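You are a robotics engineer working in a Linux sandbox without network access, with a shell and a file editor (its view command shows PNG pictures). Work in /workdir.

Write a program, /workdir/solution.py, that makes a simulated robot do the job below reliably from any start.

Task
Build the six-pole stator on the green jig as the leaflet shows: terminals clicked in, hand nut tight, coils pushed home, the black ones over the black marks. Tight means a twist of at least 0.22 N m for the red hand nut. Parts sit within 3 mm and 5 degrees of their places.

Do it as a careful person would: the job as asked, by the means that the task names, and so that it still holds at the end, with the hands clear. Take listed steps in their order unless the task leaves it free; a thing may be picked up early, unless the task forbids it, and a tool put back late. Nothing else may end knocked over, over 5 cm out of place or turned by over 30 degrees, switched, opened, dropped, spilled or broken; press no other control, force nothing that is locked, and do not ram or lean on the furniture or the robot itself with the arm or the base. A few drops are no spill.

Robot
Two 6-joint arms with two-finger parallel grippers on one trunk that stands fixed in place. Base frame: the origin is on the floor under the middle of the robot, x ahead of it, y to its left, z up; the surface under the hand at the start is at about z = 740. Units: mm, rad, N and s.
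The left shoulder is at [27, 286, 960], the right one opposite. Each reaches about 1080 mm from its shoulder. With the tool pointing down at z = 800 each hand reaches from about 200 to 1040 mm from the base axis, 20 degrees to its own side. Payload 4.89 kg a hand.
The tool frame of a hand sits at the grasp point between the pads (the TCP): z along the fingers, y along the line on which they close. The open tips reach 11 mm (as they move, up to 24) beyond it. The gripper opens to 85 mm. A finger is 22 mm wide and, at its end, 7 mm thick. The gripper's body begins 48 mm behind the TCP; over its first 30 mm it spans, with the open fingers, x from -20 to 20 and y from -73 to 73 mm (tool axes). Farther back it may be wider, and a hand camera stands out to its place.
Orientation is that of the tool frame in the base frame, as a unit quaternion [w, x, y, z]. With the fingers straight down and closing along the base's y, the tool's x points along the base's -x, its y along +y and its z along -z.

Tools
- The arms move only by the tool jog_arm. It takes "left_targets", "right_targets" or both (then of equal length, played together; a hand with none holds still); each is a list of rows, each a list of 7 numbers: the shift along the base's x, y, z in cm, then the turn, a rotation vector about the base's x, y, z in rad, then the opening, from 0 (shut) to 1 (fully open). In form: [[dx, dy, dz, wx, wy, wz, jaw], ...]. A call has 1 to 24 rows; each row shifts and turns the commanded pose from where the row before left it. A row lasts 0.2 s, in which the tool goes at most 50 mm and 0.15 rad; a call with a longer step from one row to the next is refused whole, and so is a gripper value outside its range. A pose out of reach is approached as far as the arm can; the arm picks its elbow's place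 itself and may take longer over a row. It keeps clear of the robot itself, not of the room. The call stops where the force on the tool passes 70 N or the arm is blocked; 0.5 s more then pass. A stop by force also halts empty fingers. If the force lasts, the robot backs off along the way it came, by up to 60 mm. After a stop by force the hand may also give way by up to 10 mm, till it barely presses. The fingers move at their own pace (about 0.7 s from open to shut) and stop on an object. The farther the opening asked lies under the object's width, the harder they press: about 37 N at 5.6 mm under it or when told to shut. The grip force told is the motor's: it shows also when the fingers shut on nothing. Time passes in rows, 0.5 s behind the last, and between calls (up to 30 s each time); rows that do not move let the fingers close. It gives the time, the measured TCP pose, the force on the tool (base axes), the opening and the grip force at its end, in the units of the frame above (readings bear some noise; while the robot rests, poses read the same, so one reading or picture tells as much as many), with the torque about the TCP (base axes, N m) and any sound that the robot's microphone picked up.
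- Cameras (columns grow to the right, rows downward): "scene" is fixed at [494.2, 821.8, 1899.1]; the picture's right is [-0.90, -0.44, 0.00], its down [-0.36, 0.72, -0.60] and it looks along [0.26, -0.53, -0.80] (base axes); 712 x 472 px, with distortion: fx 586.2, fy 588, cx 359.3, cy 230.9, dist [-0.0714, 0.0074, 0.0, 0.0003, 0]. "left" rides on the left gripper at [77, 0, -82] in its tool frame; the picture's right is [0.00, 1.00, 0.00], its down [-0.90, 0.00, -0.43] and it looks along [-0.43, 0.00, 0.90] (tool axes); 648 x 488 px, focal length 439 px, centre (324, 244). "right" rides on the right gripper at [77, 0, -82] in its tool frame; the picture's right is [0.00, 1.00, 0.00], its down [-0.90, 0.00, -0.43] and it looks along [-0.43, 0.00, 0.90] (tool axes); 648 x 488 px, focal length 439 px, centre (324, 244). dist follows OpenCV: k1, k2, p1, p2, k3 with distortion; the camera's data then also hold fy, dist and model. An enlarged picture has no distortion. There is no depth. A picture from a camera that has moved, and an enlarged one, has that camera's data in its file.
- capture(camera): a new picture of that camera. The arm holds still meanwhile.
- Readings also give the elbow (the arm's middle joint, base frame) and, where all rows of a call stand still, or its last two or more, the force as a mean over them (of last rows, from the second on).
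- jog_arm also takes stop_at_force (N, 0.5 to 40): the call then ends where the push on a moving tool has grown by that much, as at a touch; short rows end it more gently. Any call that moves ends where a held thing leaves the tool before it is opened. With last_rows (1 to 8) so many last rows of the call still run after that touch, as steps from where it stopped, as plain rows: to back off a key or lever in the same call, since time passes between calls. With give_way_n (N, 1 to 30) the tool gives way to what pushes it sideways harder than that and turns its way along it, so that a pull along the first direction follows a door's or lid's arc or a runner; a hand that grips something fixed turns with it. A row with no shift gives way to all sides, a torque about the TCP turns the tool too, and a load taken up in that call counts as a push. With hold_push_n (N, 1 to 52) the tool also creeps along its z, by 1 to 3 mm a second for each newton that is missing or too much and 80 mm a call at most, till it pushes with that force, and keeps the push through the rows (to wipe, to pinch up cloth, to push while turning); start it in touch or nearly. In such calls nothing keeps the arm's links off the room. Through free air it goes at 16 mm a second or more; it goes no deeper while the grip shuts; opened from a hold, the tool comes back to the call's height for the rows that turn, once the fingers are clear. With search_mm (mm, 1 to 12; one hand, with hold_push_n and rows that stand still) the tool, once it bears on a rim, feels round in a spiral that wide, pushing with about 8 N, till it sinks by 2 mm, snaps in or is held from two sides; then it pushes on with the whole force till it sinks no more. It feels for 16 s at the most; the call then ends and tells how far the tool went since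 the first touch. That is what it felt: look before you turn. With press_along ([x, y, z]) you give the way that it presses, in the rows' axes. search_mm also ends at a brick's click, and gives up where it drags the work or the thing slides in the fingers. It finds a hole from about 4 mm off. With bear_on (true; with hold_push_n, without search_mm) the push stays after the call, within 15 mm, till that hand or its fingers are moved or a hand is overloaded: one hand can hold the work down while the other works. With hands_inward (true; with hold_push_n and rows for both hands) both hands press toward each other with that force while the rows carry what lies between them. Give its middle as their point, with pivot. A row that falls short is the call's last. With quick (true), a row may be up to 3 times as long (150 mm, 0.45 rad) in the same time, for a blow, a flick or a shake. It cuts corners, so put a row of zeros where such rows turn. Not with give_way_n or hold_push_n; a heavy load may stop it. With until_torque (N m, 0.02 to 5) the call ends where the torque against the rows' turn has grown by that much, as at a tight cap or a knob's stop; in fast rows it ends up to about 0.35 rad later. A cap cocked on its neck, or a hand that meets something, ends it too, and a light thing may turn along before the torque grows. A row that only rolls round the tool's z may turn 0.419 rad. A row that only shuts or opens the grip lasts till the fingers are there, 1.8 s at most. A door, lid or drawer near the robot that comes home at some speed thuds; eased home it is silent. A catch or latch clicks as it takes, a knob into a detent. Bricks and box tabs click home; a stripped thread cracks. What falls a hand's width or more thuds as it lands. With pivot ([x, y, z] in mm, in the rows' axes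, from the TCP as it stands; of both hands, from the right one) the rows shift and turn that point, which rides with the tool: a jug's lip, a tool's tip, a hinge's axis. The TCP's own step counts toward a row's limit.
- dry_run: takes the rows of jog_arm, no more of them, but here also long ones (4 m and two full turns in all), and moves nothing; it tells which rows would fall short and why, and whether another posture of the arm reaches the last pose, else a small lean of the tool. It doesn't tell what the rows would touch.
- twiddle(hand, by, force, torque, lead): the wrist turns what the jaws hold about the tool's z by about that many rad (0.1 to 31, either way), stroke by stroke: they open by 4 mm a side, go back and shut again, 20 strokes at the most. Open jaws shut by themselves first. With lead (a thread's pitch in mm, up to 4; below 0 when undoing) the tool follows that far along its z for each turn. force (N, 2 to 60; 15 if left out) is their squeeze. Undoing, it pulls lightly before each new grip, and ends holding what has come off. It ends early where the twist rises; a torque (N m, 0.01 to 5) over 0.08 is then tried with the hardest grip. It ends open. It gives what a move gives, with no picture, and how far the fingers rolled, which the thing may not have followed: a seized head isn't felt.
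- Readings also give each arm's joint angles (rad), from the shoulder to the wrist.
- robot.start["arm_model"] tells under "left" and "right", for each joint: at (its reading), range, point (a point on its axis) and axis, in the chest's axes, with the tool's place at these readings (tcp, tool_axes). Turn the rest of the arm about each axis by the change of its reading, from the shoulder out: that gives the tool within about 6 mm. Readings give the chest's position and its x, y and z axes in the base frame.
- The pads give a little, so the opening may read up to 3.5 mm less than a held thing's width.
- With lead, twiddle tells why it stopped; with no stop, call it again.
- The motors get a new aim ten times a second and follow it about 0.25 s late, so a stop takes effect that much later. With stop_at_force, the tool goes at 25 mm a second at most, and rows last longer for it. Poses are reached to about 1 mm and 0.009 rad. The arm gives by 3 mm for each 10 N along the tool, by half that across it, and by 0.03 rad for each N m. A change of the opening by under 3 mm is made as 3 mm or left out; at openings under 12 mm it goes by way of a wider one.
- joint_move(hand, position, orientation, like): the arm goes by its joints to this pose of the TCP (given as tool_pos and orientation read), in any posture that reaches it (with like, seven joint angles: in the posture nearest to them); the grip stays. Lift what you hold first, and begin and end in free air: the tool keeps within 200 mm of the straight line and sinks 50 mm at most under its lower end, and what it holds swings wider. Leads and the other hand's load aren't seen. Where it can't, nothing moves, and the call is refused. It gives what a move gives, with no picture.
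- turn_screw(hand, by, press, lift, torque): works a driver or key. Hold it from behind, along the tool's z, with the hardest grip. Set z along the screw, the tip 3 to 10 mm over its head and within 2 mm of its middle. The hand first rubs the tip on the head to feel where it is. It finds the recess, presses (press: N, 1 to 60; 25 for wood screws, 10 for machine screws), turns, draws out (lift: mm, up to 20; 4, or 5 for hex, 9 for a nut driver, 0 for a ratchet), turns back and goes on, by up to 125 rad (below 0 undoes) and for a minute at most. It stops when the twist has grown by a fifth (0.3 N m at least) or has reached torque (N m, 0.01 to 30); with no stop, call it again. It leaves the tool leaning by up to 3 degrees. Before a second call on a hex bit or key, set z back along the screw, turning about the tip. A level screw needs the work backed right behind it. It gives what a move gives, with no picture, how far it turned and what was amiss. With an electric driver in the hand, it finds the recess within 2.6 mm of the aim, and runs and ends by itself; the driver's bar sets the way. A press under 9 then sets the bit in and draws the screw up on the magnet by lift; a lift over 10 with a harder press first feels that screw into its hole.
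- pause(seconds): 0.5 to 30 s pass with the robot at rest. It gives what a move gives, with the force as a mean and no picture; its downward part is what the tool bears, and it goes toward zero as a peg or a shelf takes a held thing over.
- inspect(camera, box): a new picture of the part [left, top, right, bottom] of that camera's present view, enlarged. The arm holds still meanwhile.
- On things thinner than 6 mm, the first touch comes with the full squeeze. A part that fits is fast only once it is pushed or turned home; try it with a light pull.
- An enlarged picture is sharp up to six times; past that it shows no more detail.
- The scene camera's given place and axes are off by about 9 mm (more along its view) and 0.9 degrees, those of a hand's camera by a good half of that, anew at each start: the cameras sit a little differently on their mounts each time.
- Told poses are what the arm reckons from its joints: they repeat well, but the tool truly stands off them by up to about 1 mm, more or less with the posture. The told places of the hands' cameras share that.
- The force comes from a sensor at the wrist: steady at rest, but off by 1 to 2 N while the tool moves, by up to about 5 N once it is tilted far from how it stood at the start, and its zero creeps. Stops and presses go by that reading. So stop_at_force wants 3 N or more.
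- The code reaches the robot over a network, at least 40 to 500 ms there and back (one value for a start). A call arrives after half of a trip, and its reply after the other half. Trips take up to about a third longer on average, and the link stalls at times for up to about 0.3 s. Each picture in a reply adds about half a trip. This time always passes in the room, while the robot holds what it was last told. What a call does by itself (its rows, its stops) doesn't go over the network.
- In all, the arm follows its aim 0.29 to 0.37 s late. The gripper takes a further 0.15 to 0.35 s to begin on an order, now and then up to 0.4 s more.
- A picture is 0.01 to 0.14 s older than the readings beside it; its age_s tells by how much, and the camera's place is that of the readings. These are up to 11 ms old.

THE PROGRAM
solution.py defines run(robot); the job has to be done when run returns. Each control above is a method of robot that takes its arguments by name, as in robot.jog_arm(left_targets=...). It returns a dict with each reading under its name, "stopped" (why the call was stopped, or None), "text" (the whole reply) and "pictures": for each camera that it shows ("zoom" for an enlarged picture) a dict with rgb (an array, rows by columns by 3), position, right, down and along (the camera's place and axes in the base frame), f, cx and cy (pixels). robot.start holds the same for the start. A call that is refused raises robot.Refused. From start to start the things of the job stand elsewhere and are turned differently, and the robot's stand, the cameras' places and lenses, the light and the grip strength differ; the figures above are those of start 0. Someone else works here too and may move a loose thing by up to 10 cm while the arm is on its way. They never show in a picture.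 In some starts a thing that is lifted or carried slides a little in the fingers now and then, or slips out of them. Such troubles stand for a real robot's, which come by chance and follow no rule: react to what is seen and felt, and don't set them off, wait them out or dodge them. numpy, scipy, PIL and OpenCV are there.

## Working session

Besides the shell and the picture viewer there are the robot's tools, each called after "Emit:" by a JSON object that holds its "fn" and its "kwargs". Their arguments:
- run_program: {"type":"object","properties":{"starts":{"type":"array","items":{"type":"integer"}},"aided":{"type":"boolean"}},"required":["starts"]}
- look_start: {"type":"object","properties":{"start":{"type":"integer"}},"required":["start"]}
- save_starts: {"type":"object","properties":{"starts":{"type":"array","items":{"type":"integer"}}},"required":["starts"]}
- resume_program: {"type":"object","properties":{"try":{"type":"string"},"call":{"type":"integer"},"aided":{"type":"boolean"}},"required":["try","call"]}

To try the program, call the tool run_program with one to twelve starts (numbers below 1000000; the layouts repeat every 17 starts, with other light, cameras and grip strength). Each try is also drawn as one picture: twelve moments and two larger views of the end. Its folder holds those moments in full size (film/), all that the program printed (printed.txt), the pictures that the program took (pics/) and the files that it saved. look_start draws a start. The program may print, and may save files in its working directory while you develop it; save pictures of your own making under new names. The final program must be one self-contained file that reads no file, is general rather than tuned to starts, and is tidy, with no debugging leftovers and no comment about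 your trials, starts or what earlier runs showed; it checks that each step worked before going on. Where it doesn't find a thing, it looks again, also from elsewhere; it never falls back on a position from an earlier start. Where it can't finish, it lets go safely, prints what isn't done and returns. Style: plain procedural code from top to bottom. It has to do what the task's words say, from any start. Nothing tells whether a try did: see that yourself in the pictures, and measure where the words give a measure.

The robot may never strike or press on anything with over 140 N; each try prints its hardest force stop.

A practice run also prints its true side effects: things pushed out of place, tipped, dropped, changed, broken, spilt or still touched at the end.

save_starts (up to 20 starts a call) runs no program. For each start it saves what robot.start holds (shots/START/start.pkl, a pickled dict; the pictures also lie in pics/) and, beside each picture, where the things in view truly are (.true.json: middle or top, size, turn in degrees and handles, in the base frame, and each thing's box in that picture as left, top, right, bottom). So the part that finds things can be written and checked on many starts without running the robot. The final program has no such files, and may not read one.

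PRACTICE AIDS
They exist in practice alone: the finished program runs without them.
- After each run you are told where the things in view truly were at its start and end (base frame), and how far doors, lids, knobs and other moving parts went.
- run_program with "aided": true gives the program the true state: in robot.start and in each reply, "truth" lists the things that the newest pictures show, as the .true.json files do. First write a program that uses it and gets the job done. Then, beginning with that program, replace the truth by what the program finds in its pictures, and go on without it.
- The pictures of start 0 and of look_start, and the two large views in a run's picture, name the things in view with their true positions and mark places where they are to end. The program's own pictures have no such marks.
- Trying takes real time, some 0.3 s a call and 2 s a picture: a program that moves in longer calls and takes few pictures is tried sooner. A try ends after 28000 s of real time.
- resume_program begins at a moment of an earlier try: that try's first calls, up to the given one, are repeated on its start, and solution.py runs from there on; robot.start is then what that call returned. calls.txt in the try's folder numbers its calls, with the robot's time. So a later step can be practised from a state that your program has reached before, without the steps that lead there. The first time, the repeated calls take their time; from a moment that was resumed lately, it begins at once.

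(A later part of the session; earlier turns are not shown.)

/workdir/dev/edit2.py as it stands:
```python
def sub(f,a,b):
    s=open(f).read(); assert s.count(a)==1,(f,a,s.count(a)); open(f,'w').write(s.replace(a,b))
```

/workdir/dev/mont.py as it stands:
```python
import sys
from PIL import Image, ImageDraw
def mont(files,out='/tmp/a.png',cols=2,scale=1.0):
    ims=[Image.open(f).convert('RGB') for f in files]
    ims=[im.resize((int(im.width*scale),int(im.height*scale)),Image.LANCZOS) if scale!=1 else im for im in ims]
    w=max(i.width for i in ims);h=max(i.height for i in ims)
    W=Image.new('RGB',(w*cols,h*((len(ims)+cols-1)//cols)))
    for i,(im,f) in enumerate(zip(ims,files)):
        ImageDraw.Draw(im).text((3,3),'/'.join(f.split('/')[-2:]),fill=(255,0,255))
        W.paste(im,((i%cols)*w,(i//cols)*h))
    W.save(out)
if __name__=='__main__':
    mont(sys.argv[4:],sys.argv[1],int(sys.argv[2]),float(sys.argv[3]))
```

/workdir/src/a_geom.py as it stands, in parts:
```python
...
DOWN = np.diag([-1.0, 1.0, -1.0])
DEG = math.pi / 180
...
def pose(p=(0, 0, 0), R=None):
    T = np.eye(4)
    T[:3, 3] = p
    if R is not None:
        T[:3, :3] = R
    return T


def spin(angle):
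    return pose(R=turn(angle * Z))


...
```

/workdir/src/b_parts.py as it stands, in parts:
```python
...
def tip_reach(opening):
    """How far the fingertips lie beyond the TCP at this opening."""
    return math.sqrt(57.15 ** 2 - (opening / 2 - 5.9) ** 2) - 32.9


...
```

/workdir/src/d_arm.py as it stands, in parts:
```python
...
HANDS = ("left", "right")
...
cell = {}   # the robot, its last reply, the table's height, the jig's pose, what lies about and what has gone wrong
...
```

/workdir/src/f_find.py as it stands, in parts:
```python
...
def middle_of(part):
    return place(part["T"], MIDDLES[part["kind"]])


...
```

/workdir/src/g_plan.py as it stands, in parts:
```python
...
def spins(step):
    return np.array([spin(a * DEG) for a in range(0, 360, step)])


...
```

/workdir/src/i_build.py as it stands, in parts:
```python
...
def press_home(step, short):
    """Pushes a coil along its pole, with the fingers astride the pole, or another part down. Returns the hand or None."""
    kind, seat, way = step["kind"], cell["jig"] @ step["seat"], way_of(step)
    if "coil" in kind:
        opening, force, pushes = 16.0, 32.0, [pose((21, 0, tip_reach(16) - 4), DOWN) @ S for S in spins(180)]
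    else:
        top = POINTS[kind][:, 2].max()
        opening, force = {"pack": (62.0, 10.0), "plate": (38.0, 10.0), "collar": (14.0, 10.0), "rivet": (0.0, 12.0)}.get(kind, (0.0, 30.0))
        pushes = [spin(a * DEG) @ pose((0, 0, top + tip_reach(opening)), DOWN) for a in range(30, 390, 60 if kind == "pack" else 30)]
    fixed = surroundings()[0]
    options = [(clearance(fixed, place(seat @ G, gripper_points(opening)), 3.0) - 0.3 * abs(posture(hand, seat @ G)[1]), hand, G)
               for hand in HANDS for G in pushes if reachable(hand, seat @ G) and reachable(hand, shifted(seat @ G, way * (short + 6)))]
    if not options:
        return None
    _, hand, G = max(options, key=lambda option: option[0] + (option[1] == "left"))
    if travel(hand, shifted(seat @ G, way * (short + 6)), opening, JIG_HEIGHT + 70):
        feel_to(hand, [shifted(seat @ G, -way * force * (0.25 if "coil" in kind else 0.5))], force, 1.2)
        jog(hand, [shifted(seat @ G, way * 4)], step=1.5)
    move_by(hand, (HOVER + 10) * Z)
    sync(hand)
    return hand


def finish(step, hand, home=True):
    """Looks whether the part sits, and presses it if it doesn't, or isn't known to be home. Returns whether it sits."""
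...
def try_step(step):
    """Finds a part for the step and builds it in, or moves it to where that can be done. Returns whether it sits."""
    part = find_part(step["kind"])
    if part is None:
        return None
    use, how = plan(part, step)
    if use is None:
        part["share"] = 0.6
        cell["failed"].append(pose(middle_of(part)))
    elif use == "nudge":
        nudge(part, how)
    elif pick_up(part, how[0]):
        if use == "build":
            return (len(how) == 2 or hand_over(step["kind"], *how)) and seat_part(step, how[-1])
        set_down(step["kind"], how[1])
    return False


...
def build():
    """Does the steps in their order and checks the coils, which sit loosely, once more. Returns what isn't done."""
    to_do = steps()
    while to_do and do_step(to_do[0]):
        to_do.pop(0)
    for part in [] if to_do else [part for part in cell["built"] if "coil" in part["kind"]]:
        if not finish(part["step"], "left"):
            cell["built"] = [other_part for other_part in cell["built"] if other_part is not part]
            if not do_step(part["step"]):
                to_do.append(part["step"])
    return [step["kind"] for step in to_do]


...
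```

```bash
cd /workdir && cat dev/dbg.py dev/drop.py dev/sum.py dev/tr.sh dev/res.sh dev/mk.sh dev/edit2.py; ls runs | tail -30; df -h /workdir | tail -1
```

```text
# ---- development logging (not part of the final program) ----
import pickle as _pk, time as _tm, sys as _sys, os as _os
from PIL import Image as _Im
np.set_printoptions(precision=2,suppress=True,linewidth=200)
_D=dict(depth=0,n=0,calls=0,log=None,last=None)
def _p(*a):
    if _D['log'] is None: _D['log']=open('trace.txt','w')
    print(' '*_D['depth']+' '.join(str(x) for x in a),file=_D['log'],flush=True)
def _ps(T):
    J=cell['jig'] if cell.get('jig') is not None else np.eye(4)
    return f"{T[:3,3].round(2)} r{(turn_of(T[:3,:3])/DEG).round(1)}"
def _s(x):
    if isinstance(x,np.ndarray) and x.shape==(4,4): return _ps(x)
    if isinstance(x,np.ndarray) and x.size>6: return 'arr'
    if isinstance(x,dict) and 'grip' in x:
        T=x['T']@x['grip']['G']; G=x['grip']['G']
        return f"<{x.get('hand')} w{x['grip']['width']} o{x.get('opening')} c{x.get('cost',0):.1f} tilt{math.degrees(math.acos(min(1,-T[2,2]))):.0f} tool{T[:3,3].round()} G{G[:3,3].round(1)}>"
    if isinstance(x,dict) and 'seat' in x: return f"<step {x['kind']} {x['seat'][:3,3].round()}>"
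    if isinstance(x,dict) and 'kind' in x: return f"<{x['kind']} {middle_of(x).round(1)} up{x['T'][2,:3].round(2)} s{x.get('share',0):.2f} rise{x.get('rise',0):.2f}>"
    if isinstance(x,dict) and 'rgb' in x: return f"view{x.get('id')}"
    if isinstance(x,(tuple,list)): return '('+', '.join(_s(y) for y in x[:4])+')'
    if isinstance(x,dict): return '{}'
    if isinstance(x,float): return f'{x:.2f}'
    return str(x)
def _trace(name,args=True):
    f=globals().get(name)
    if f is None: return
    def g(*a,**k):
        _p(f"> {name}",*([_s(x) for x in a] if args else []),f"t={cell['reply'].get('time_s')} call={_D['calls']}"); _D['depth']+=1; t=_tm.process_time()
        try: r=f(*a,**k)
        finally: _D['depth']-=1
        _p(f"< {name}",_s(r),f"cpu{_tm.process_time()-t:.0f}"); return r
    globals()[name]=g
for _n in _os.environ.get('TR','locate_jig survey examine pick_up true_grip set_down hand_over line_up slide_in seated_gap tighten press_home finish search do_step stray_on_work nudge check_all').split(): _trace(_n)
for _n in 'best_move best_handover best_shift best_nudge'.split(): _trace(_n,False)
_look=look
def look(*a,**k):
    v=_look(*a,**k); v['id']=_D['n']; _D['n']+=1; v['call']=_D['calls']; return v
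_fit=fit
def fit(views,shape,start,spread,*a,**k):
    T,share=_fit(views,shape,start,spread,*a,**k)
    who=_sys._getframe(1).f_code.co_qualname.split('.')[0]
    if who in('triangulated','pick_up','held_pose','hand_over','seat_in','seated_gap','keyed') or who.startswith('see_'):
        name=[n for n,s in SHAPES.items() if s is shape]; name=name[0] if name else 'jig' if shape is JIG else 'shape'
        if who!='keyed' and not(who=='triangulated' and len(views)==1):
            _p(f"fit[{who}] {name} v{views[-1].get('id')} share {share:.2f} moved {(T-start)[:3,3].round(2)} {(turn_of(T[:3,:3]@start[:3,:3].T)/DEG).round(1)}")
        cover=k.get('cover',a[1] if len(a)>1 else ())
        for v in views:
            best=v.setdefault('marks',{})
            if share>best.get(name,(-1,))[0]:
                best[name]=(share,project(v,place(T,visible_edges(v,shape,T,cover)[0]))[0])
                im=np.ascontiguousarray(v['rgb']).copy()
                for i,(sh,px) in enumerate(best.values()):
                    for u,w in px: cv2.circle(im,(int(u*16),int(w*16)),10,[(255,0,255),(0,255,255),(0,255,0)][i%3],-1,cv2.LINE_AA,4)
                cv2.putText(im,f"v{v.get('id')} {who} "+' '.join(f'{n} {b[0]:.2f}' for n,b in best.items()),(4,16),0,.55,(255,255,0),2)
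                _os.makedirs('ov',exist_ok=True); _Im.fromarray(im).save(f"ov/{v.get('id'):03d}.jpg",quality=85)
    return T,share
_run=run
def run(robot):
    for name in('jog_arm','twiddle','capture','inspect','pause','joint_move'):
        def w(f=getattr(robot,name),name=name,**k):
            r=f(**k); _D['calls']+=1
            if name in('capture','inspect'): return r
            h='left' if 'left_targets' in k or k.get('hand')=='left' else 'right'
            extra=[l for l in r['text'].split('\n') if not l.startswith(('time_s','left_','right_','chest','left joints','right joints'))]
            opts={a:b for a,b in k.items() if 'targets' not in a}
            if opts or extra or r['stopped'] or (name=='jog_arm' and len(k[h+'_targets'])==1):
                _p(f"#{_D['calls']} {name} {h} {opts} pos{r[h+'_tool_pos']} F{r[h+'_contact_force']} M{r[h+'_wrist_torque']} open {r[h+'_opening']} g{r[h+'_gripper_force']} stop={r['stopped']}",' | '.join(extra))
            return r
        setattr(robot,name,w)
    _do=globals()['do_step']
    def do_step(step):
        _os.makedirs('st',exist_ok=True)
        strip=lambda L:[{k:v for k,v in p.items() if k!='seen'} for p in L]
        _pk.dump(dict(arms=arms,table=cell['table'],jig=cell['jig'],parts=strip(cell['parts']),built=strip(cell['built']),fix=_D.get('fix'),calls=_D['calls']),open(f"st/{len(cell['built']):02d}.pkl",'wb'))
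        if not cell['built']:
            for p in cell['parts']: _p('known',_s(p))
        return _do(step)
    globals()['do_step']=do_step
    _add=globals()['add_fixture']
    def add_fixture(shape,T):
        n=[k for k in('JIG','LEAFLET','RACK','PEDESTAL') if globals()[k] is shape][0]; _D.setdefault('fix',[]).append((n,T)); _p('fixture',n,_ps(T)); _add(shape,T)
    globals()['add_fixture']=add_fixture
    if 'RESUME' in globals():
        st=_pk.loads(RESUME)
        def _set_up(robot):
            cell.update(robot=robot,reply=robot.start,parts=st['parts'],fixtures=[],built=st['built'],table=st['table'],jig=st['jig'],snaps=0,lead=None,failed=[],record=[])
            arms.update(st['arms']); _D['calls']=st['calls']
            for n,T in st['fix']: add_fixture(globals()[n],T)
            if 'pictures' not in robot.start or 'left' not in robot.start['pictures']: robot.start['pictures']={h:robot.capture(camera=h)['pictures'][h] for h in HANDS}
            cell['reply']=robot.pause(seconds=0.5)
        _steps=steps
        globals().update(set_up=_set_up,locate_jig=lambda:True,survey=lambda:None,steps=lambda:_steps()[len(st['built']):globals().get('UNTIL',99)])
    _run(robot)
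_strays_in=strays_in
def strays_in(pairs,kind):
    keep=lambda v:{k:v[k] for k in('rgb','f','centre','hand','tool','T','id')}
    _os.makedirs('stray',exist_ok=True)
    _pk.dump(dict(kind=kind,views=[keep(v) for v,_ in pairs],before=[keep(v) for _,v in pairs],jig=cell['jig'],table=cell['table'],built=cell['built'],parts=cell['parts'],fix=_D.get('fix'),arms=arms),open(f"stray/{pairs[0][0]['id']:03d}.pkl",'wb'))
    r=_strays_in(pairs,kind); _p('strays',pairs[0][0]['id'],[(place(T,MIDDLES[kind])-cell['jig'][:3,3]).round() for T in r]); return r
_plan=plan
def plan(part,step):
    r=_plan(part,step)
    if math.dist(middle_of(part)[:2],cell['jig'][:2,3])<120 or r[0] not in('build','shift'):
        _os.makedirs('pl',exist_ok=True); _p('! plan',_s(part),'rel',(middle_of(part)-cell['jig'][:3,3]).round(),r[0],f"pl/{_D['calls']:04d}.pkl")
        _pk.dump(dict(part=part,jig=cell['jig'],table=cell['table'],built=cell['built'],parts=[p for p in cell['parts'] if p is not part],fix=_D.get('fix'),arms=arms,failed=cell['failed']),open(f"pl/{_D['calls']:04d}.pkl",'wb'))
    return r
_held_pose=held_pose
def held_pose(view,kind,G):
    r=_held_pose(view,kind,G); _os.makedirs('held',exist_ok=True)
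    if r[1]<0.85 or view['id']%4==0:
        _pk.dump(dict(view={k:view[k] for k in('rgb','f','centre','hand','tool','T','id')},kind=kind,G=G,opening=opening_of(view['hand']),jig=cell['jig'],table=cell['table'],built=cell['built']),open(f"held/{view['id']:03d}.pkl",'wb'))
    _p(f"held v{view['id']} {kind} {r[1]:.2f} slid",(inverse(view['tool'])@r[0]@G)[:3,3].round(1),(turn_of((inverse(view['tool'])@r[0]@G)[:3,:3])/DEG).round(1))
    return r

# dev only: lets go of parts over the jig once, to practise recovery
import random as _rd
_slide=slide_in; _dropped=set()
def slide_in(step,hold):
    n=len(cell['built']); _rd.seed(int(cell['jig'][0,3]*1000)+n)
    if n not in _dropped and _rd.random()<DROP_P:
        _dropped.add(n); hand=hold['hand']; T=lifted(hold['T']@hold['grip']['G'],TRAVEL_HEIGHT)
        T=shifted(T,_rd.uniform(0,55)*heading(_rd.uniform(0,6.3)))
        if travel(hand,T) and holding(hold):
            _p('! dropping',step['kind'],(place(T,(0,0,20))-cell['jig'][:3,3]).round())
            h=arms[hand]['hold']; release(hand,hold['grip']['width']+8); arms[hand]['hold']=h; set_opening(hand,0)
            return False
        return False
    return _slide(step,hold)
DROP_P=0.35
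import sys,re,glob
for d in sys.argv[1:]:
    L=open(d+'/trace.txt').read().split('\n'); print('==',d, open(d+'/printed.txt').read().strip()[-200:].replace('\n',' / '))
    step=None;n=-1
    for i,l in enumerate(L):
        s=l.strip()
        if s.startswith('> do_step'): n+=1; step=f"{n}:"+s.split('<step ')[1].split(' [')[0]
        why=None
        if re.match(r'< (pick_up|hand_over|slide_in|finish|tighten|do_step) False',s) or re.match(r'< (examine|true_grip|seated_gap|search|press_home) None',s) or s.startswith('> search') or s.startswith('> nudge') or s.startswith('< stray_on') or s.startswith('< best_nudge') or s.startswith('!'): why=s[:110]
        m=re.match(r'< seated_gap \((\S+), (\S+)\)',s)
        if m and (abs(float(m[1]))>(2 if 'rivet' in step else 1.1) or float(m[2])>0.05): why=s
        if s.startswith('#') and 'stop=' in s:
            st=s.split('stop=')[1]
            if (not st.startswith('None') and 'changed by as much' not in st and 'torque asked' not in st) or ('heard' in st and 'heard: snap' not in st) or (st.startswith('None') and len(st)>8 and 'heard: snap' not in st and 'fingers rolled' not in st):
                why=s.split(' {')[0]+' '+re.search(r'pos\[.*?\]',s)[0]+' '+re.search(r'open \S+',s)[0]+' '+re.sub(r'stopped in (row \d+) \((\w+) hand\)',r'\1 \2',st.split('; the commanded')[0])[:90]
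        if why: print(f' L{i+1} [{step}]',why)
#!/bin/bash
# tr.sh RUN from to
sed -n "$2,$3p" /workdir/runs/$1/trace.txt | awk '/fit\[triangulated\]|fit\[seated_gap\]|fit\[held_pose\]/{k=$1; for(i=1;i<=NF;i++) if($i=="share"){s=$(i+1); v=$(i-1)}; if(k==pk&&v==pv){printf " %s",s} else {if(pk!="")print ""; printf "   %s %s %s",k,v,s}; pk=k;pv=v;next} {if(pk!="")print ""; pk=""; print}' | grep -v -E "^ *> (best_|true_grip|line_up|slide_in|seated_gap|finish|free_hands)|< free_hands|< best_(move|handover) None" | sed -e 's/jog_arm //; s/stop_at_force/sf/; s/ M\[[^]]*\]//; s/stop=None//; s/; the commanded pose.*heard/ heard/; s/; the commanded pose.*//' | cut -c1-${4:-190}
#!/bin/bash
# res.sh RUN STEP [UNTIL]: solution.py that resumes before that step; prints the call number
cd /workdir; python3 - "$@" <<'P'
import sys,pickle,base64
b=open(f'runs/{sys.argv[1]}/st/{int(sys.argv[2]):02d}.pkl','rb').read()
open('/tmp/res.py','w').write(f"\nimport base64\nRESUME=base64.b64decode('{base64.b64encode(b).decode()}')\nUNTIL={sys.argv[3] if len(sys.argv)>3 else 99}\n")
print('call',pickle.loads(b)['calls'])
P
dev/mk.sh dev/dbg.py /tmp/res.py
#!/bin/bash
cd /workdir; cat src/[a-y]_*.py "$@" > solution.py; python3 -c "import solution"
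def sub(f,a,b):
    s=open(f).read(); assert s.count(a)==1,(f,a,s.count(a)); open(f,'w').write(s.replace(a,b))
011_start5
011_start6
012_start10
012_start11
012_start12
012_start13
012_start14
012_start7
012_start8
012_start9
014_start0
014_start1
014_start11
014_start2
014_start3
014_start5
014_start6
014_start7
014_start8
014_start9
015_start10
015_start11
015_start12
015_start13
015_start14
015_start15
015_start16
015_start7
015_start8
015_start9
/dev/vda        252G  4.1G   78G   5% /
```

```bash
cd /workdir && grep -n "do_step" runs/015_start8/trace.txt | tail -14 | head -4; n=$(grep -n "> do_step <step black" runs/015_start8/trace.txt | head -1 | cut -d: -f1); dev/tr.sh 015_start8 $n $((n+230)) 200 | head -90; cat runs/015_start8/printed.txt
```

```text
570:> do_step <step nut [ 0.  0. 40.]> t=1057.3 call=422
638:< do_step True cpu7
639:> do_step <step black coil [38.  0.  7.]> t=1324.0 call=464
775:< do_step True cpu15
> do_step <step black coil [38.  0.  7.]> t=1324.0 call=464
 > examine <black coil [942.3  10.4 755.7] up[-0. -0.  1.] s0.89 rise0.00> t=1324.0 call=464
   fit[triangulated] v175 0.77 0.77 0.77 0.76 0.48
 < examine <black coil [942.9  10.5 755.7] up[ 0. -0.  1.] s1.00 rise-0.13> cpu4
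 < best_move (<left w26.9 o39.9 c2.4 tilt30 tool[933.   9. 773.] G[ 9.9  0.  17.2]>, <left w26.9 o39.9 c2.2 tilt30 tool[771.  47. 805.] G[ 9.9  0.  17.2]>) cpu0
 > pick_up <black coil [942.9  10.5 755.7] up[ 0. -0.  1.] s1.00 rise-0.13> <left w26.9 o39.9 c2.4 tilt30 tool[933.   9. 773.] G[ 9.9  0.  17.2]> t=1334.6 call=469
  fit[pick_up] black coil v176 share 1.00 moved [-0.83 -0.16  0.37] [ 0.  -0.1 -0. ]
  #473 left {'sf': 5.0} pos[931.5, 7.2, 772.5] F[-0.7, 1.2, -3.2] open 40.3 g0.1  
  #474 left {} pos[931.5, 7.2, 772.5] F[-0.7, 1.1, -3.2] open 26.9 g22.2  
  #475 left {'sf': 15.0} pos[931.7, 7.3, 802.9] F[-0.7, 1.5, -3.9] open 26.9 g21.6  
 < pick_up True cpu0
   fit[held_pose] v177 0.71
   < true_grip [ 9.1  -0.25 17.53] r[  -0.7 -150.3   -0.3] cpu0
   #478 left {'sf': 6.0} pos[769.9, 24.2, 804.7] F[1.9, 1.8, -1.5] open 26.9 g21.9  
   fit[held_pose] v178 0.79
   fit[seat_in] pack v178 share 0.83 moved [ 0.15 -0.79 -0.05] [ 0.  -0.  -0.2]
  < line_up [770.74  52.98 805.7 ] r[-109.9 -109.3  -31. ] cpu0
  #480 left {'sf': 8.0} pos[770.2, 26.4, 805.4] F[2.1, 1.5, -1.6] open 26.9 g21.9 stop=stopped in row 8 (left hand): the force on the tool changed by as much as was asked
   fit[held_pose] v179 0.65 0.66 0.70 0.87 0.80
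   < true_grip [11.74 -0.51 26.92] r[  -0.3 -140.1    0.5] cpu0
   #484 left {'sf': 6.0} pos[770.1, 21.4, 832.9] F[2.4, 2.3, -2.6] open 26.9 g22.1 stop=stopped in row 16 (left hand): the force on the tool changed by as much as was asked
  < line_up None cpu1
 < slide_in False cpu1
 > set_down black coil <left w26.9 o39.9 c2.0 tilt30 tool[600.   6. 774.] G[ 9.9  0.  17.2]> t=1377.8 call=484
   fit[held_pose] v180 0.71
  < true_grip [ 9.12  0.12 18.21] r[  -0.3 -150.5    0.2] cpu0
  #487 left {'sf': 4.0} pos[598.3, 5.4, 784.1] F[2.4, 0.8, 2.7] open 26.9 g22.0 stop=stopped in row 13 (left hand): the force on the tool changed by as much as was asked
  #488 left {} pos[598.3, 5.4, 784.1] F[2.3, 0.8, 1.9] open 40.1 g0.1  
 < set_down None cpu0
 > examine <black coil [591.   11.4 756.5] up[0. 0. 1.] s1.01 rise0.00> t=1389.8 call=489
   fit[triangulated] v183 0.66 0.97 0.97 0.96 0.62
 < examine <black coil [588.9  12.5 755.7] up[-0. -0.  1.] s1.00 rise-0.03> cpu3
 < best_move (<left w26.9 o39.9 c0.0 tilt0 tool[589.  12. 776.] G[ 0.   0.  19.9]>, <left w26.9 o39.9 c0.2 tilt0 tool[771.  56. 808.] G[ 0.   0.  19.9]>) cpu0
 > pick_up <black coil [588.9  12.5 755.7] up[-0. -0.  1.] s1.00 rise-0.03> <left w26.9 o39.9 c0.0 tilt0 tool[589.  12. 776.] G[ 0.   0.  19.9]> t=1397.5 call=494
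  fit[pick_up] black coil v184 share 0.98 moved [-0.   -0.13  0.17] [-0.  -0.   0.1]
  #497 left {'sf': 5.0} pos[588.7, 11.3, 775.1] F[0.1, 0.1, 0.7] open 40.3 g0.0  
  #498 left {} pos[588.7, 11.3, 775.2] F[0.2, 0.3, 0.7] open 26.9 g21.6  
  #499 left {'sf': 15.0} pos[588.5, 11.4, 804.9] F[0.0, 0.3, -0.2] open 26.9 g21.3  
 < pick_up True cpu0
   fit[held_pose] v185 0.91
   < true_grip [ 0.37  0.12 19.58] r[  -0.2 -179.7    0.6] cpu0
   #502 left {'sf': 6.0} pos[770.7, 32.8, 808.0] F[-0.2, 0.0, 0.7] open 26.9 g22.1  
   fit[held_pose] v186 0.43 0.38 0.43 0.45 0.43
   fit[seat_in] pack v186 share 1.00 moved [ 0.19 -0.62 -0.18] [ 0.  -0.  -0.2]
   #504 left {'sf': 6.0} pos[770.6, 33.2, 808.0] F[-0.2, -0.3, 0.2] open 26.9 g21.4  
   fit[held_pose] v187 0.44 0.56 0.54 0.53 0.45
   fit[seat_in] pack v187 share 0.68 moved [ 0.21 -0.64 -0.05] [ 0.  -0.  -0.2]
   #506 left {'sf': 6.0} pos[770.6, 41.0, 803.4] F[-2.6, -3.6, 2.3] open 26.9 g21.6 stop=stopped in row 6 (left hand): the force on the tool changed by as much as was asked
   fit[held_pose] v188 0.07 0.33 0.33 0.29 0.18
  < line_up None cpu1
 < slide_in False cpu1
 > set_down black coil <left w26.9 o39.9 c0.0 tilt0 tool[591.  11. 776.] G[ 0.   0.  19.9]> t=1426.8 call=507
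   fit[held_pose] v189 0.56 0.96 0.96 0.59 0.41
  < true_grip [ 0.41  0.03 20.89] r[   0.1 -179.7    0.2] cpu0
  #510 left {'sf': 4.0} pos[590.5, 9.6, 776.3] F[-0.4, 0.6, 2.5] open 26.9 g22.4  
  #511 left {} pos[590.3, 10.0, 775.8] F[0.0, 0.7, 0.4] open 40.1 g0.0  
 < set_down None cpu0
 > examine <black coil [591.   11.4 756.5] up[0. 0. 1.] s1.01 rise0.00> t=1441.6 call=512
   fit[triangulated] v192 0.98 0.98 0.99 0.98 0.59
 < examine <black coil [590.5  11.2 755.7] up[ 0. -0.  1.] s1.00 rise0.27> cpu4
 < best_move (<left w26.9 o39.9 c0.0 tilt0 tool[590.  11. 782.] G[ 0.   0.  25.9]>, <left w26.9 o39.9 c0.2 tilt0 tool[771.  56. 814.] G[ 0.   0.  25.9]>) cpu0
 > pick_up <black coil [590.5  11.2 755.7] up[ 0. -0.  1.] s1.00 rise0.27> <left w26.9 o39.9 c0.0 tilt0 tool[590.  11. 782.] G[ 0.   0.  25.9]> t=1448.7 call=517
  fit[pick_up] black coil v193 share 0.98 moved [ 0.2   0.03 -0.11] [ 0.  -0.   0.2]
  #520 left {'sf': 5.0} pos[590.2, 10.0, 781.6] F[-0.1, 0.5, 0.4] open 39.6 g0.1  
  #521 left {} pos[590.2, 10.0, 781.7] F[-0.2, 0.4, 0.7] open 26.9 g22.4  
  #522 left {'sf': 15.0} pos[589.7, 9.9, 811.3] F[-1.0, -0.1, 0.4] open 26.9 g21.8  
 < pick_up True cpu0
   fit[held_pose] v194 0.89
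   < true_grip [ 0.12  0.11 26.48] r[  0.1 180.   -0.5] cpu0
   #525 left {'sf': 6.0} pos[770.3, 32.4, 814.7] F[-0.5, 0.1, 0.4] open 26.9 g22.0  
   fit[held_pose] v195 0.81
   fit[seat_in] pack v195 share 0.87 moved [ 0.23 -0.66  0.03] [ 0.  -0.  -0.2]
  < line_up [771.25  62.7  814.68] r[-127.4 -126.7    0.4] cpu0
  #527 left {'sf': 8.0} pos[770.8, 54.4, 815.1] F[0.1, -0.2, 0.6] open 26.9 g21.0  
 < slide_in True cpu0
 #528 left {} pos[770.8, 54.4, 815.0] F[-0.1, -0.3, 0.9] open 40.1 g0.1  
 > press_home <step black coil [38.  0.  7.]> 7.00 t=1482.3 call=529
  #531 left {'sf': 32.0} pos[769.8, 40.9, 808.5] F[2.6, -18.5, -0.5] open 16.1 g1.3  
 < press_home left cpu0
   fit[seat_in] pack v196 share 0.99 moved [ 0.31 -0.5   0.11] [ 0.  -0.  -0.3]
   fit[seated_gap] v196 0.96 0.95 0.65 0.38
  < seated_gap (-0.24, 0.00) cpu0
 < finish True cpu0
< do_step True cpu15
> do_step <step black coil [-38.   0.   7.]> t=1511.1 call=541
 > examine <black coil [ 644.4 -255.1  755.7] up[-0.  0.  1.] s0.78 rise0.00> t=1511.1 call=541
   fit[triangulated] v202 0.97 0.97 0.96 0.69 0.96
 < examine <black coil [ 644.4 -255.1  755.7] up[0. 0. 1.] s1.00 rise0.56> cpu3
 < best_move (<left w26.9 o39.9 c0.4 tilt0 tool[ 644. -255.  776.] G[ 0.   0.  19.9]>, <left w26.9 o39.9 c0.2 tilt0 tool[771. 146. 808.] G[ 0.   0.  19.9]>) cpu0
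 > pick_up <black coil [ 644.4 -255.1  755.7] up[0. 0. 1.] s1.00 rise0.56> <left w26.9 o39.9 c0.4 tilt0 tool[ 644. -255.  776.] G[ 0.   0.  19.9]> t=1522.1 call=546
The stator is built.
```

```bash
cd /workdir && python3 dev/mont.py /tmp/m.png 3 0.7 runs/015_start8/ov/{177,178,185,186,187,195}.jpg; ls runs/015_start8/ runs/015_start8/held 2>/dev/null | head -40
```

```text
runs/015_start8/:
calls.txt
film
film.png
ov
pics
printed.txt
solution.py
st
trace.txt
```

View /tmp/m.png

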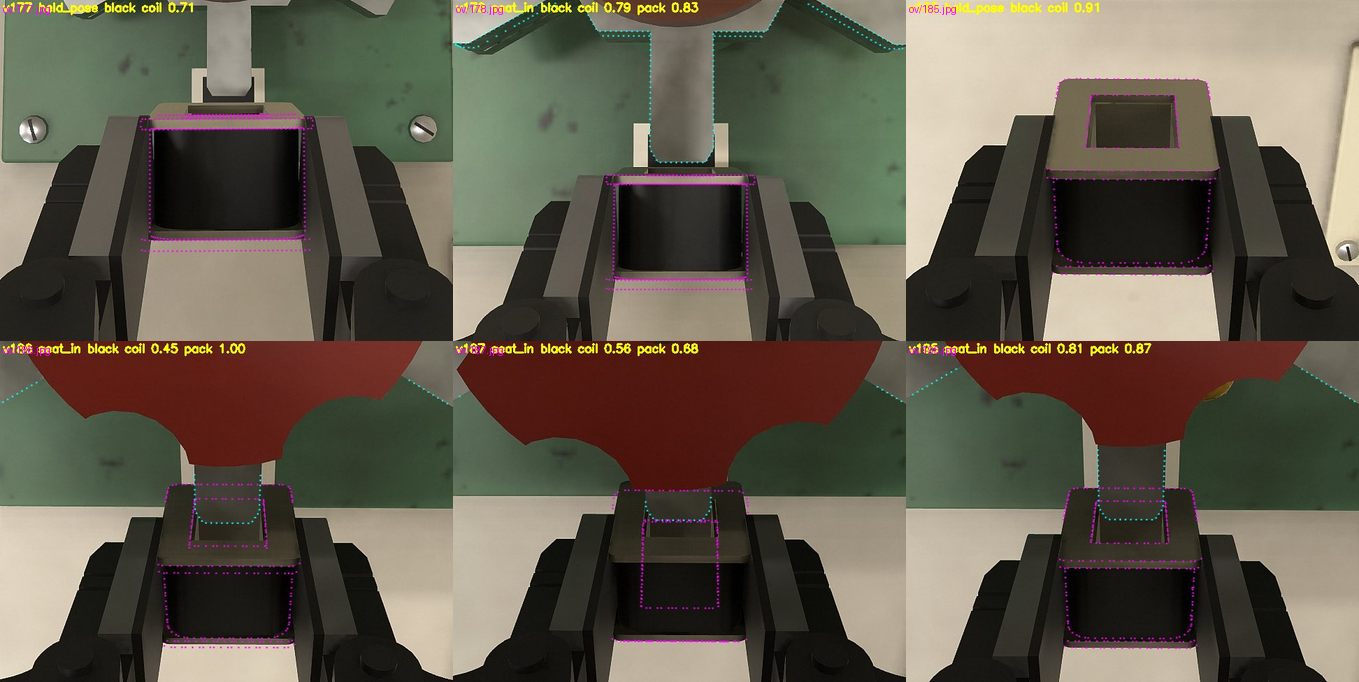

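```bash
cd /workdir && python3 - <<'P'
exec(open('/workdir/dev/edit2.py').read())
f='src/i_build.py'
sub(f,'opening, force, pushes = 16.0, 32.0, [pose((21, 0, tip_reach(16) - 4), DOWN) @ S for S in spins(180)]','opening, force, stances = 16.0, 32.0, [pose((21, 0, tip_reach(16) - 4), DOWN) @ S for S in spins(180)]')
sub(f,'        pushes = [spin(a * DEG) @ pose((0, 0, top','        stances = [spin(a * DEG) @ pose((0, 0, top')
sub(f,'for hand in HANDS for G in pushes if','for hand in HANDS for G in stances if')
sub(f,'-way * force * (0.25 if "coil" in kind else 0.5))]','-way * force * 0.5)]')
sub(f,'''        part["share"] = 0.6
        cell["failed"].append(pose(middle_of(part)))
''','''        part["share"] = 0.6
''')
sub(f,'if not finish(part["step"], "left"):','if not finish(part["step"], None):')
f='dev/dbg.py'
sub(f,'seated_gap tighten press_home finish search do_step stray_on_work nudge check_all','seated_gap screw_on twist press_home finish search do_step stray_on_work nudge')
sub('dev/sum.py','finish|tighten|','finish|screw_on|')
P
dev/mk.sh dev/dbg.py
```

```text
(no output)
```

Emit:
{"fn": "run_program", "kwargs": {"starts": [0,1,2,3,4,5,6,12], "aided": true}}

```text
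start 0: the program ran to its end; ended at 1794 s after 663 calls; force stops 0; side effects: none; picture: runs/016_start0/film.png
truly, at the start (base frame, mm): lamination pack middle [790.0, 285.0, 756.0], turned -78.0 degrees; lamination pack middle [820.0, 430.0, 756.0], turned -110.0 degrees; lamination pack middle [940.0, 345.0, 756.0], turned -82.0 degrees; copper rivet middle [923.0, 127.0, 752.0], turned 12.0 degrees; copper rivet middle [985.0, 36.0, 752.0], turned 134.0 degrees; copper rivet middle [732.0, 189.0, 752.0], turned 177.0 degrees; copper coil middle [795.0, -59.0, 754.0], turned -180.0 degrees; copper coil middle [715.0, 68.0, 754.0], turned 167.0 degrees; black coil middle [718.0, -260.0, 754.0], turned -88.0 degrees; copper coil middle [884.0, 235.0, 754.0], turned -149.0 degrees; copper coil middle [807.0, -168.0, 754.0], turned 84.0 degrees; black coil middle [1032.0, -149.0, 754.0], turned 109.0 degrees; terminal plate middle [855.0, -260.0, 757.0], turned -75.0 degrees; clamp collar middle [847.0, -7.0, 750.0], turned 55.0 degrees; brass terminal middle [705.0, -144.0, 744.0], turned -64.0 degrees; brass terminal middle [799.0, -121.0, 744.0], turned 44.0 degrees
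truly, at the end (base frame, mm): lamination pack middle [820.0, 100.0, 791.0], turned -90.0 degrees; lamination pack middle [820.0, 99.0, 782.0], turned -90.0 degrees; lamination pack middle [820.0, 100.0, 787.0], turned -90.0 degrees; copper rivet middle [809.0, 81.0, 786.0], turned 52.0 degrees; copper rivet middle [841.0, 100.0, 786.0], turned 8.0 degrees; copper rivet middle [809.0, 118.0, 786.0], turned 158.0 degrees; copper coil middle [787.0, 119.0, 786.0], turned 150.0 degrees; copper coil middle [853.0, 81.0, 786.0], turned 150.0 degrees; black coil middle [820.0, 61.0, 786.0], turned -90.0 degrees; copper coil middle [787.0, 81.0, 786.0], turned -150.0 degrees; copper coil middle [853.0, 119.0, 786.0], turned 30.0 degrees; black coil middle [820.0, 138.0, 786.0], turned 90.0 degrees; terminal plate middle [819.0, 100.0, 797.0], turned -90.0 degrees; clamp collar middle [820.0, 100.0, 810.0], turned 90.0 degrees; brass terminal middle [830.0, 118.0, 804.0], turned -149.0 degrees; brass terminal middle [798.0, 100.0, 804.0], turned 146.0 degrees
The stator is built.

start 1: the program ran to its end; ended at 1812 s after 667 calls; force stops 0; side effects: none; picture: runs/016_start1/film.png
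truly, at the start (base frame, mm): lamination pack middle [640.0, 185.0, 756.0], turned -78.0 degrees; lamination pack middle [670.0, 330.0, 756.0], turned -110.0 degrees; lamination pack middle [790.0, 245.0, 756.0], turned -82.0 degrees; copper rivet middle [766.0, 147.0, 752.0], turned 19.0 degrees; copper rivet middle [714.0, -83.0, 752.0], turned 23.0 degrees; copper rivet middle [622.0, -83.0, 752.0], turned 18.0 degrees; copper coil middle [842.0, -338.0, 754.0], turned 136.0 degrees; copper coil middle [804.0, -62.0, 754.0], turned -41.0 degrees; black coil middle [515.0, -229.0, 754.0], turned 169.0 degrees; copper coil middle [561.0, -64.0, 754.0], turned 122.0 degrees; copper coil middle [705.0, -218.0, 754.0], turned 1.0 degrees; black coil middle [844.0, -10.0, 754.0], turned 129.0 degrees; terminal plate middle [705.0, -360.0, 757.0], turned -75.0 degrees; clamp collar middle [458.0, -46.0, 750.0], turned -123.0 degrees; brass terminal middle [617.0, -232.0, 744.0], turned -27.0 degrees; brass terminal middle [543.0, 14.0, 744.0], turned 83.0 degrees
truly, at the end (base frame, mm): lamination pack middle [670.0, 0.0, 791.0], turned -90.0 degrees; lamination pack middle [670.0, 0.0, 782.0], turned -90.0 degrees; lamination pack middle [670.0, 0.0, 787.0], turned -90.0 degrees; copper rivet middle [659.0, 18.0, 786.0], turned 10.0 degrees; copper rivet middle [659.0, -19.0, 786.0], turned 78.0 degrees; copper coil middle [637.0, -19.0, 786.0], turned 30.0 degrees; black coil middle [670.0, -39.0, 786.0], turned 90.0 degrees; copper coil middle [637.0, 19.0, 786.0], turned -30.0 degrees; terminal plate middle [669.0, 0.0, 797.0], turned -90.0 degrees; clamp collar middle [671.0, 0.0, 810.0], turned -117.0 degrees; brass terminal middle [648.0, 0.0, 804.0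], turned 152.0 degrees; red hand nut middle [670.0, 0.0, 830.0], turned -81.0 degrees; magnet cage middle [670.0, -750.0, 753.0], turned -90.0 degrees
The stator is built.

start 2: the program ran to its end; ended at 1639 s after 623 calls; force stops 0; side effects: none; picture: runs/016_start2/film.png
truly, at the start (base frame, mm): lamination pack middle [690.0, 235.0, 756.0], turned -78.0 degrees; lamination pack middle [720.0, 380.0, 756.0], turned -110.0 degrees; lamination pack middle [840.0, 295.0, 756.0], turned -82.0 degrees; copper rivet middle [839.0, -228.0, 752.0], turned -44.0 degrees; copper rivet middle [511.0, -6.0, 752.0], turned -69.0 degrees; copper rivet middle [827.0, 2.0, 752.0], turned 179.0 degrees; copper coil middle [750.0, -207.0, 754.0], turned 130.0 degrees; copper coil middle [602.0, 132.0, 754.0], turned -28.0 degrees; black coil middle [882.0, -229.0, 754.0], turned -33.0 degrees; copper coil middle [816.0, 203.0, 754.0], turned 114.0 degrees; copper coil middle [605.0, 29.0, 754.0], turned -94.0 degrees; black coil middle [674.0, -228.0, 754.0], turned -161.0 degrees; terminal plate middle [755.0, -310.0, 757.0], turned -75.0 degrees; clamp collar middle [692.0, -120.0, 750.0], turned -18.0 degrees; brass terminal middle [838.0, 39.0, 744.0], turned -17.0 degrees; brass terminal middle [741.0, 143.0, 744.0], turned -60.0 degrees
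truly, at the end (base frame, mm): lamination pack middle [720.0, 50.0, 791.0], turned -90.0 degrees; lamination pack middle [720.0, 50.0, 782.0], turned -90.0 degrees; lamination pack middle [720.0, 50.0, 787.0], turned -90.0 degrees; copper rivet middle [741.0, 50.0, 786.0], turned -15.0 degrees; copper rivet middle [709.0, 68.0, 786.0], turned -67.0 degrees; copper rivet middle [709.0, 32.0, 786.0], turned -128.0 degrees; copper coil middle [687.0, 30.0, 786.0], turned -150.0 degrees; copper coil middle [753.0, 31.0, 786.0], turned -30.0 degrees; black coil middle [720.0, 12.0, 786.0], turned 90.0 degrees; copper coil middle [753.0, 69.0, 786.0], turned -150.0 degrees; copper coil middle [687.0, 69.0, 786.0], turned -30.0 degrees; black coil middle [720.0, 88.0, 786.0], turned 90.0 degrees; terminal plate middle [719.0, 50.0, 797.0], turned -91.0 degrees; clamp collar middle [720.0, 50.0, 810.0], turned -1.0 degrees; brass terminal middle [730.0, 68.0, 804.0], turned -153.0 degrees; brass terminal middle [698.0, 50.0, 804.0], turned 108.0 degrees
The stator is built.

start 3: the program ran to its end; ended at 1506 s after 597 calls; force stops 0; side effects: none; picture: runs/016_start3/film.png
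truly, at the start (base frame, mm): lamination pack middle [640.0, 185.0, 756.0], turned -78.0 degrees; lamination pack middle [670.0, 330.0, 756.0], turned -110.0 degrees; lamination pack middle [790.0, 245.0, 756.0], turned -82.0 degrees; copper rivet middle [778.0, -20.0, 752.0], turned 142.0 degrees; copper rivet middle [858.0, 110.0, 757.0], turned -61.0 degrees; copper rivet middle [845.0, -7.0, 752.0], turned 42.0 degrees; copper coil middle [651.0, -273.0, 754.0], turned 6.0 degrees; copper coil middle [454.0, -238.0, 754.0], turned 157.0 degrees; black coil middle [593.0, -251.0, 754.0], turned 35.0 degrees; copper coil middle [741.0, -290.0, 754.0], turned -69.0 degrees; copper coil middle [843.0, -179.0, 754.0], turned -4.0 degrees; black coil middle [792.0, -430.0, 754.0], turned 64.0 degrees; terminal plate middle [705.0, -360.0, 757.0], turned -75.0 degrees; clamp collar middle [897.0, -319.0, 750.0], turned 134.0 degrees; brass terminal middle [470.0, -178.0, 744.0], turned 72.0 degrees; brass terminal middle [537.0, -322.0, 744.0], turned -59.0 degrees
truly, at the end (base frame, mm): lamination pack middle [670.0, 0.0, 791.0], turned -90.0 degrees; lamination pack middle [670.0, 0.0, 782.0], turned -90.0 degrees; lamination pack middle [670.0, 0.0, 787.0], turned -90.0 degrees; copper rivet middle [659.0, -19.0, 786.0], turned -165.0 degrees; copper rivet middle [691.0, 0.0, 786.0], turned -74.0 degrees; copper rivet middle [660.0, 18.0, 786.0], turned 26.0 degrees; copper coil middle [637.0, -20.0, 786.0], turned 30.0 degrees; copper coil middle [703.0, 19.0, 786.0], turned -150.0 degrees; black coil middle [670.0, -38.0, 786.0], turned -90.0 degrees; copper coil middle [637.0, 19.0, 786.0], turned -30.0 degrees; copper coil middle [704.0, -19.0, 786.0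], turned -30.0 degrees; black coil middle [670.0, 38.0, 786.0], turned 90.0 degrees; terminal plate middle [670.0, 0.0, 797.0], turned -90.0 degrees; clamp collar middle [670.0, 0.0, 810.0], turned 167.0 degrees; brass terminal middle [648.0, 0.0, 804.0], turned 149.0 degrees; brass terminal middle [680.0, -19.0, 804.0], turned 145.0 degrees
The stator is built.

start 4: the program ran to its end; ended at 1685 s after 660 calls; force stops 0; side effects: none; picture: runs/016_start4/film.png
truly, at the start (base frame, mm): lamination pack middle [690.0, 235.0, 756.0], turned -78.0 degrees; lamination pack middle [720.0, 380.0, 756.0], turned -110.0 degrees; lamination pack middle [840.0, 295.0, 756.0], turned -82.0 degrees; copper rivet middle [896.0, 101.0, 757.0], turned -117.0 degrees; copper rivet middle [635.0, 107.0, 752.0], turned -28.0 degrees; copper rivet middle [749.0, -143.0, 752.0], turned 78.0 degrees; copper coil middle [595.0, -31.0, 754.0], turned -125.0 degrees; copper coil middle [513.0, -116.0, 754.0], turned 58.0 degrees; black coil middle [915.0, -313.0, 754.0], turned 13.0 degrees; copper coil middle [567.0, 111.0, 754.0], turned 80.0 degrees; copper coil middle [874.0, -45.0, 754.0], turned -57.0 degrees; black coil middle [742.0, -233.0, 754.0], turned 49.0 degrees; terminal plate middle [755.0, -310.0, 757.0], turned -75.0 degrees; clamp collar middle [635.0, -125.0, 750.0], turned 127.0 degrees; brass terminal middle [935.0, -155.0, 744.0], turned 40.0 degrees; brass terminal middle [674.0, -72.0, 744.0], turned 160.0 degrees
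truly, at the end (base frame, mm): lamination pack middle [720.0, 50.0, 787.0], turned -90.0 degrees; lamination pack middle [720.0, 49.0, 782.0], turned -90.0 degrees; lamination pack middle [719.0, 50.0, 791.0], turned -90.0 degrees; copper rivet middle [709.0, 32.0, 786.0], turned -59.0 degrees; copper rivet middle [709.0, 68.0, 786.0], turned 54.0 degrees; copper coil middle [687.0, 69.0, 786.0], turned 150.0 degrees; copper coil middle [753.0, 31.0, 786.0], turned 150.0 degrees; black coil middle [720.0, 88.0, 786.0], turned 90.0 degrees; copper coil middle [753.0, 69.0, 786.0], turned -150.0 degrees; copper coil middle [686.0, 31.0, 786.0], turned -150.0 degrees; black coil middle [719.0, 11.0, 786.0], turned 90.0 degrees; terminal plate middle [719.0, 50.0, 797.0], turned -90.0 degrees; clamp collar middle [720.0, 50.0, 810.0], turned 150.0 degrees; brass terminal middle [730.0, 31.0, 804.0], turned 151.0 degrees; brass terminal middle [698.0, 50.0, 804.0], turned 169.0 degrees; red hand nut middle [720.0, 50.0, 830.0], turned 158.0 degrees
The stator is built.

start 5: the program ran to its end; ended at 1828 s after 630 calls; force stops 0; side effects: none; picture: runs/016_start5/film.png
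truly, at the start (base frame, mm): lamination pack middle [690.0, 335.0, 756.0], turned -78.0 degrees; lamination pack middle [720.0, 480.0, 756.0], turned -110.0 degrees; lamination pack middle [840.0, 395.0, 756.0], turned -82.0 degrees; copper rivet middle [747.0, -5.0, 752.0], turned -129.0 degrees; copper rivet middle [612.0, 204.0, 752.0], turned 101.0 degrees; copper rivet middle [829.0, 126.0, 752.0], turned 1.0 degrees; copper coil middle [590.0, 39.0, 754.0], turned 23.0 degrees; copper coil middle [889.0, -151.0, 754.0], turned 53.0 degrees; black coil middle [665.0, -82.0, 754.0], turned -24.0 degrees; copper coil middle [856.0, -269.0, 754.0], turned -5.0 degrees; copper coil middle [599.0, 253.0, 754.0], turned -123.0 degrees; black coil middle [939.0, -148.0, 754.0], turned -59.0 degrees; terminal plate middle [753.0, -211.0, 757.0], turned -79.0 degrees; clamp collar middle [853.0, 67.0, 750.0], turned -12.0 degrees; brass terminal middle [705.0, -10.0, 744.0], turned 146.0 degrees; brass terminal middle [742.0, 43.0, 744.0], turned -124.0 degrees
truly, at the end (base frame, mm): lamination pack middle [720.0, 150.0, 787.0], turned -90.0 degrees; lamination pack middle [720.0, 150.0, 782.0], turned -90.0 degrees; lamination pack middle [720.0, 150.0, 791.0], turned -90.0 degrees; copper rivet middle [709.0, 132.0, 786.0], turned -65.0 degrees; copper rivet middle [741.0, 150.0, 786.0], turned 80.0 degrees; copper rivet middle [709.0, 168.0, 786.0], turned -13.0 degrees; copper coil middle [753.0, 131.0, 786.0], turned -30.0 degrees; copper coil middle [687.0, 169.0, 786.0], turned -30.0 degrees; black coil middle [719.0, 112.0, 786.0], turned -90.0 degrees; copper coil middle [687.0, 131.0, 786.0], turned 30.0 degrees; copper coil middle [753.0, 169.0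, 786.0], turned -150.0 degrees; black coil middle [720.0, 188.0, 786.0], turned -90.0 degrees; terminal plate middle [720.0, 150.0, 797.0], turned -89.0 degrees; clamp collar middle [720.0, 150.0, 810.0], turned -25.0 degrees; brass terminal middle [699.0, 150.0, 804.0], turned 166.0 degrees; brass terminal middle [731.0, 169.0, 804.0], turned -149.0 degrees
The stator is built.

start 6: the program ran to its end; ended at 2071 s after 716 calls; force stops 0; side effects: none; picture: runs/016_start6/film.png
truly, at the start (base frame, mm): lamination pack middle [740.0, 185.0, 756.0], turned -78.0 degrees; lamination pack middle [770.0, 330.0, 756.0], turned -110.0 degrees; lamination pack middle [890.0, 245.0, 756.0], turned -82.0 degrees; copper rivet middle [702.0, -211.0, 752.0], turned 39.0 degrees; copper rivet middle [844.0, 106.0, 752.0], turned 48.0 degrees; copper rivet middle [932.0, 163.0, 752.0], turned -130.0 degrees; copper coil middle [877.0, -349.0, 754.0], turned -117.0 degrees; copper coil middle [977.0, -246.0, 754.0], turned 74.0 degrees; black coil middle [695.0, -335.0, 754.0], turned -147.0 degrees; copper coil middle [568.0, 61.0, 754.0], turned 139.0 degrees; copper coil middle [915.0, -9.0, 754.0], turned -173.0 degrees; black coil middle [904.0, -71.0, 754.0], turned 100.0 degrees; terminal plate middle [805.0, -360.0, 757.0], turned -75.0 degrees; clamp collar middle [788.0, -129.0, 750.0], turned -78.0 degrees; brass terminal middle [984.0, -332.0, 744.0], turned -172.0 degrees; brass terminal middle [877.0, 4.0, 744.0], turned 64.0 degrees
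truly, at the end (base frame, mm): lamination pack middle [770.0, 0.0, 791.0], turned -90.0 degrees; lamination pack middle [770.0, 0.0, 782.0], turned -90.0 degrees; lamination pack middle [770.0, 0.0, 787.0], turned -90.0 degrees; copper rivet middle [759.0, 18.0, 786.0], turned 7.0 degrees; copper rivet middle [759.0, -19.0, 786.0], turned 99.0 degrees; copper rivet middle [791.0, 0.0, 786.0], turned -158.0 degrees; copper coil middle [803.0, 19.0, 786.0], turned 30.0 degrees; copper coil middle [737.0, 19.0, 786.0], turned -30.0 degrees; black coil middle [770.0, -38.0, 786.0], turned -90.0 degrees; copper coil middle [804.0, -19.0, 786.0], turned 150.0 degrees; copper coil middle [737.0, -19.0, 786.0], turned -150.0 degrees; black coil middle [770.0, 38.0, 786.0], turned -90.0 degrees; terminal plate middle [770.0, 0.0, 797.0], turned -90.0 degrees; clamp collar middle [771.0, -1.0, 810.0], turned -85.0 degrees; brass terminal middle [748.0, 0.0, 804.0], turned -151.0 degrees; brass terminal middle [780.0, -19.0, 804.0], turned 157.0 degrees
The stator is built.

start 12: the program ran to its end; ended at 1078 s after 449 calls; force stops 0; side effects: none; picture: runs/016_start12/film.png
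truly, at the start (base frame, mm): lamination pack middle [740.0, 285.0, 756.0], turned -78.0 degrees; lamination pack middle [770.0, 430.0, 756.0], turned -110.0 degrees; lamination pack middle [890.0, 345.0, 756.0], turned -82.0 degrees; copper rivet middle [870.0, 201.0, 752.0], turned -28.0 degrees; copper rivet middle [852.0, 25.0, 752.0], turned -140.0 degrees; copper rivet middle [625.0, 73.0, 752.0], turned -40.0 degrees; copper coil middle [890.0, -239.0, 754.0], turned -30.0 degrees; copper coil middle [573.0, -21.0, 754.0], turned -65.0 degrees; black coil middle [774.0, -21.0, 754.0], turned -53.0 degrees; copper coil middle [906.0, -315.0, 754.0], turned 19.0 degrees; copper coil middle [827.0, -168.0, 754.0], turned 97.0 degrees; black coil middle [928.0, -174.0, 754.0], turned -94.0 degrees; terminal plate middle [805.0, -260.0, 757.0], turned -75.0 degrees; clamp collar middle [898.0, 38.0, 750.0], turned 51.0 degrees; brass terminal middle [850.0, -56.0, 749.0], turned -86.0 degrees; brass terminal middle [900.0, 104.0, 744.0], turned -83.0 degrees
truly, at the end (base frame, mm): lamination pack middle [770.0, 100.0, 791.0], turned -90.0 degrees; lamination pack middle [771.0, 100.0, 782.0], turned -90.0 degrees; lamination pack middle [771.0, 100.0, 787.0], turned -90.0 degrees; copper coil middle [890.0, -239.0, 754.0], turned -30.0 degrees; copper coil middle [573.0, -21.0, 754.0], turned -65.0 degrees; black coil middle [774.0, -21.0, 754.0], turned -53.0 degrees; copper coil middle [906.0, -315.0, 754.0], turned 19.0 degrees; copper coil middle [827.0, -168.0, 754.0], turned 97.0 degrees; black coil middle [928.0, -174.0, 754.0], turned -94.0 degrees; red hand nut middle [734.0, -358.0, 750.0], turned 101.0 degrees
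Not done: terminal, collar, nut, black coil, black coil, copper coil, copper coil, copper coil, copper coil
```

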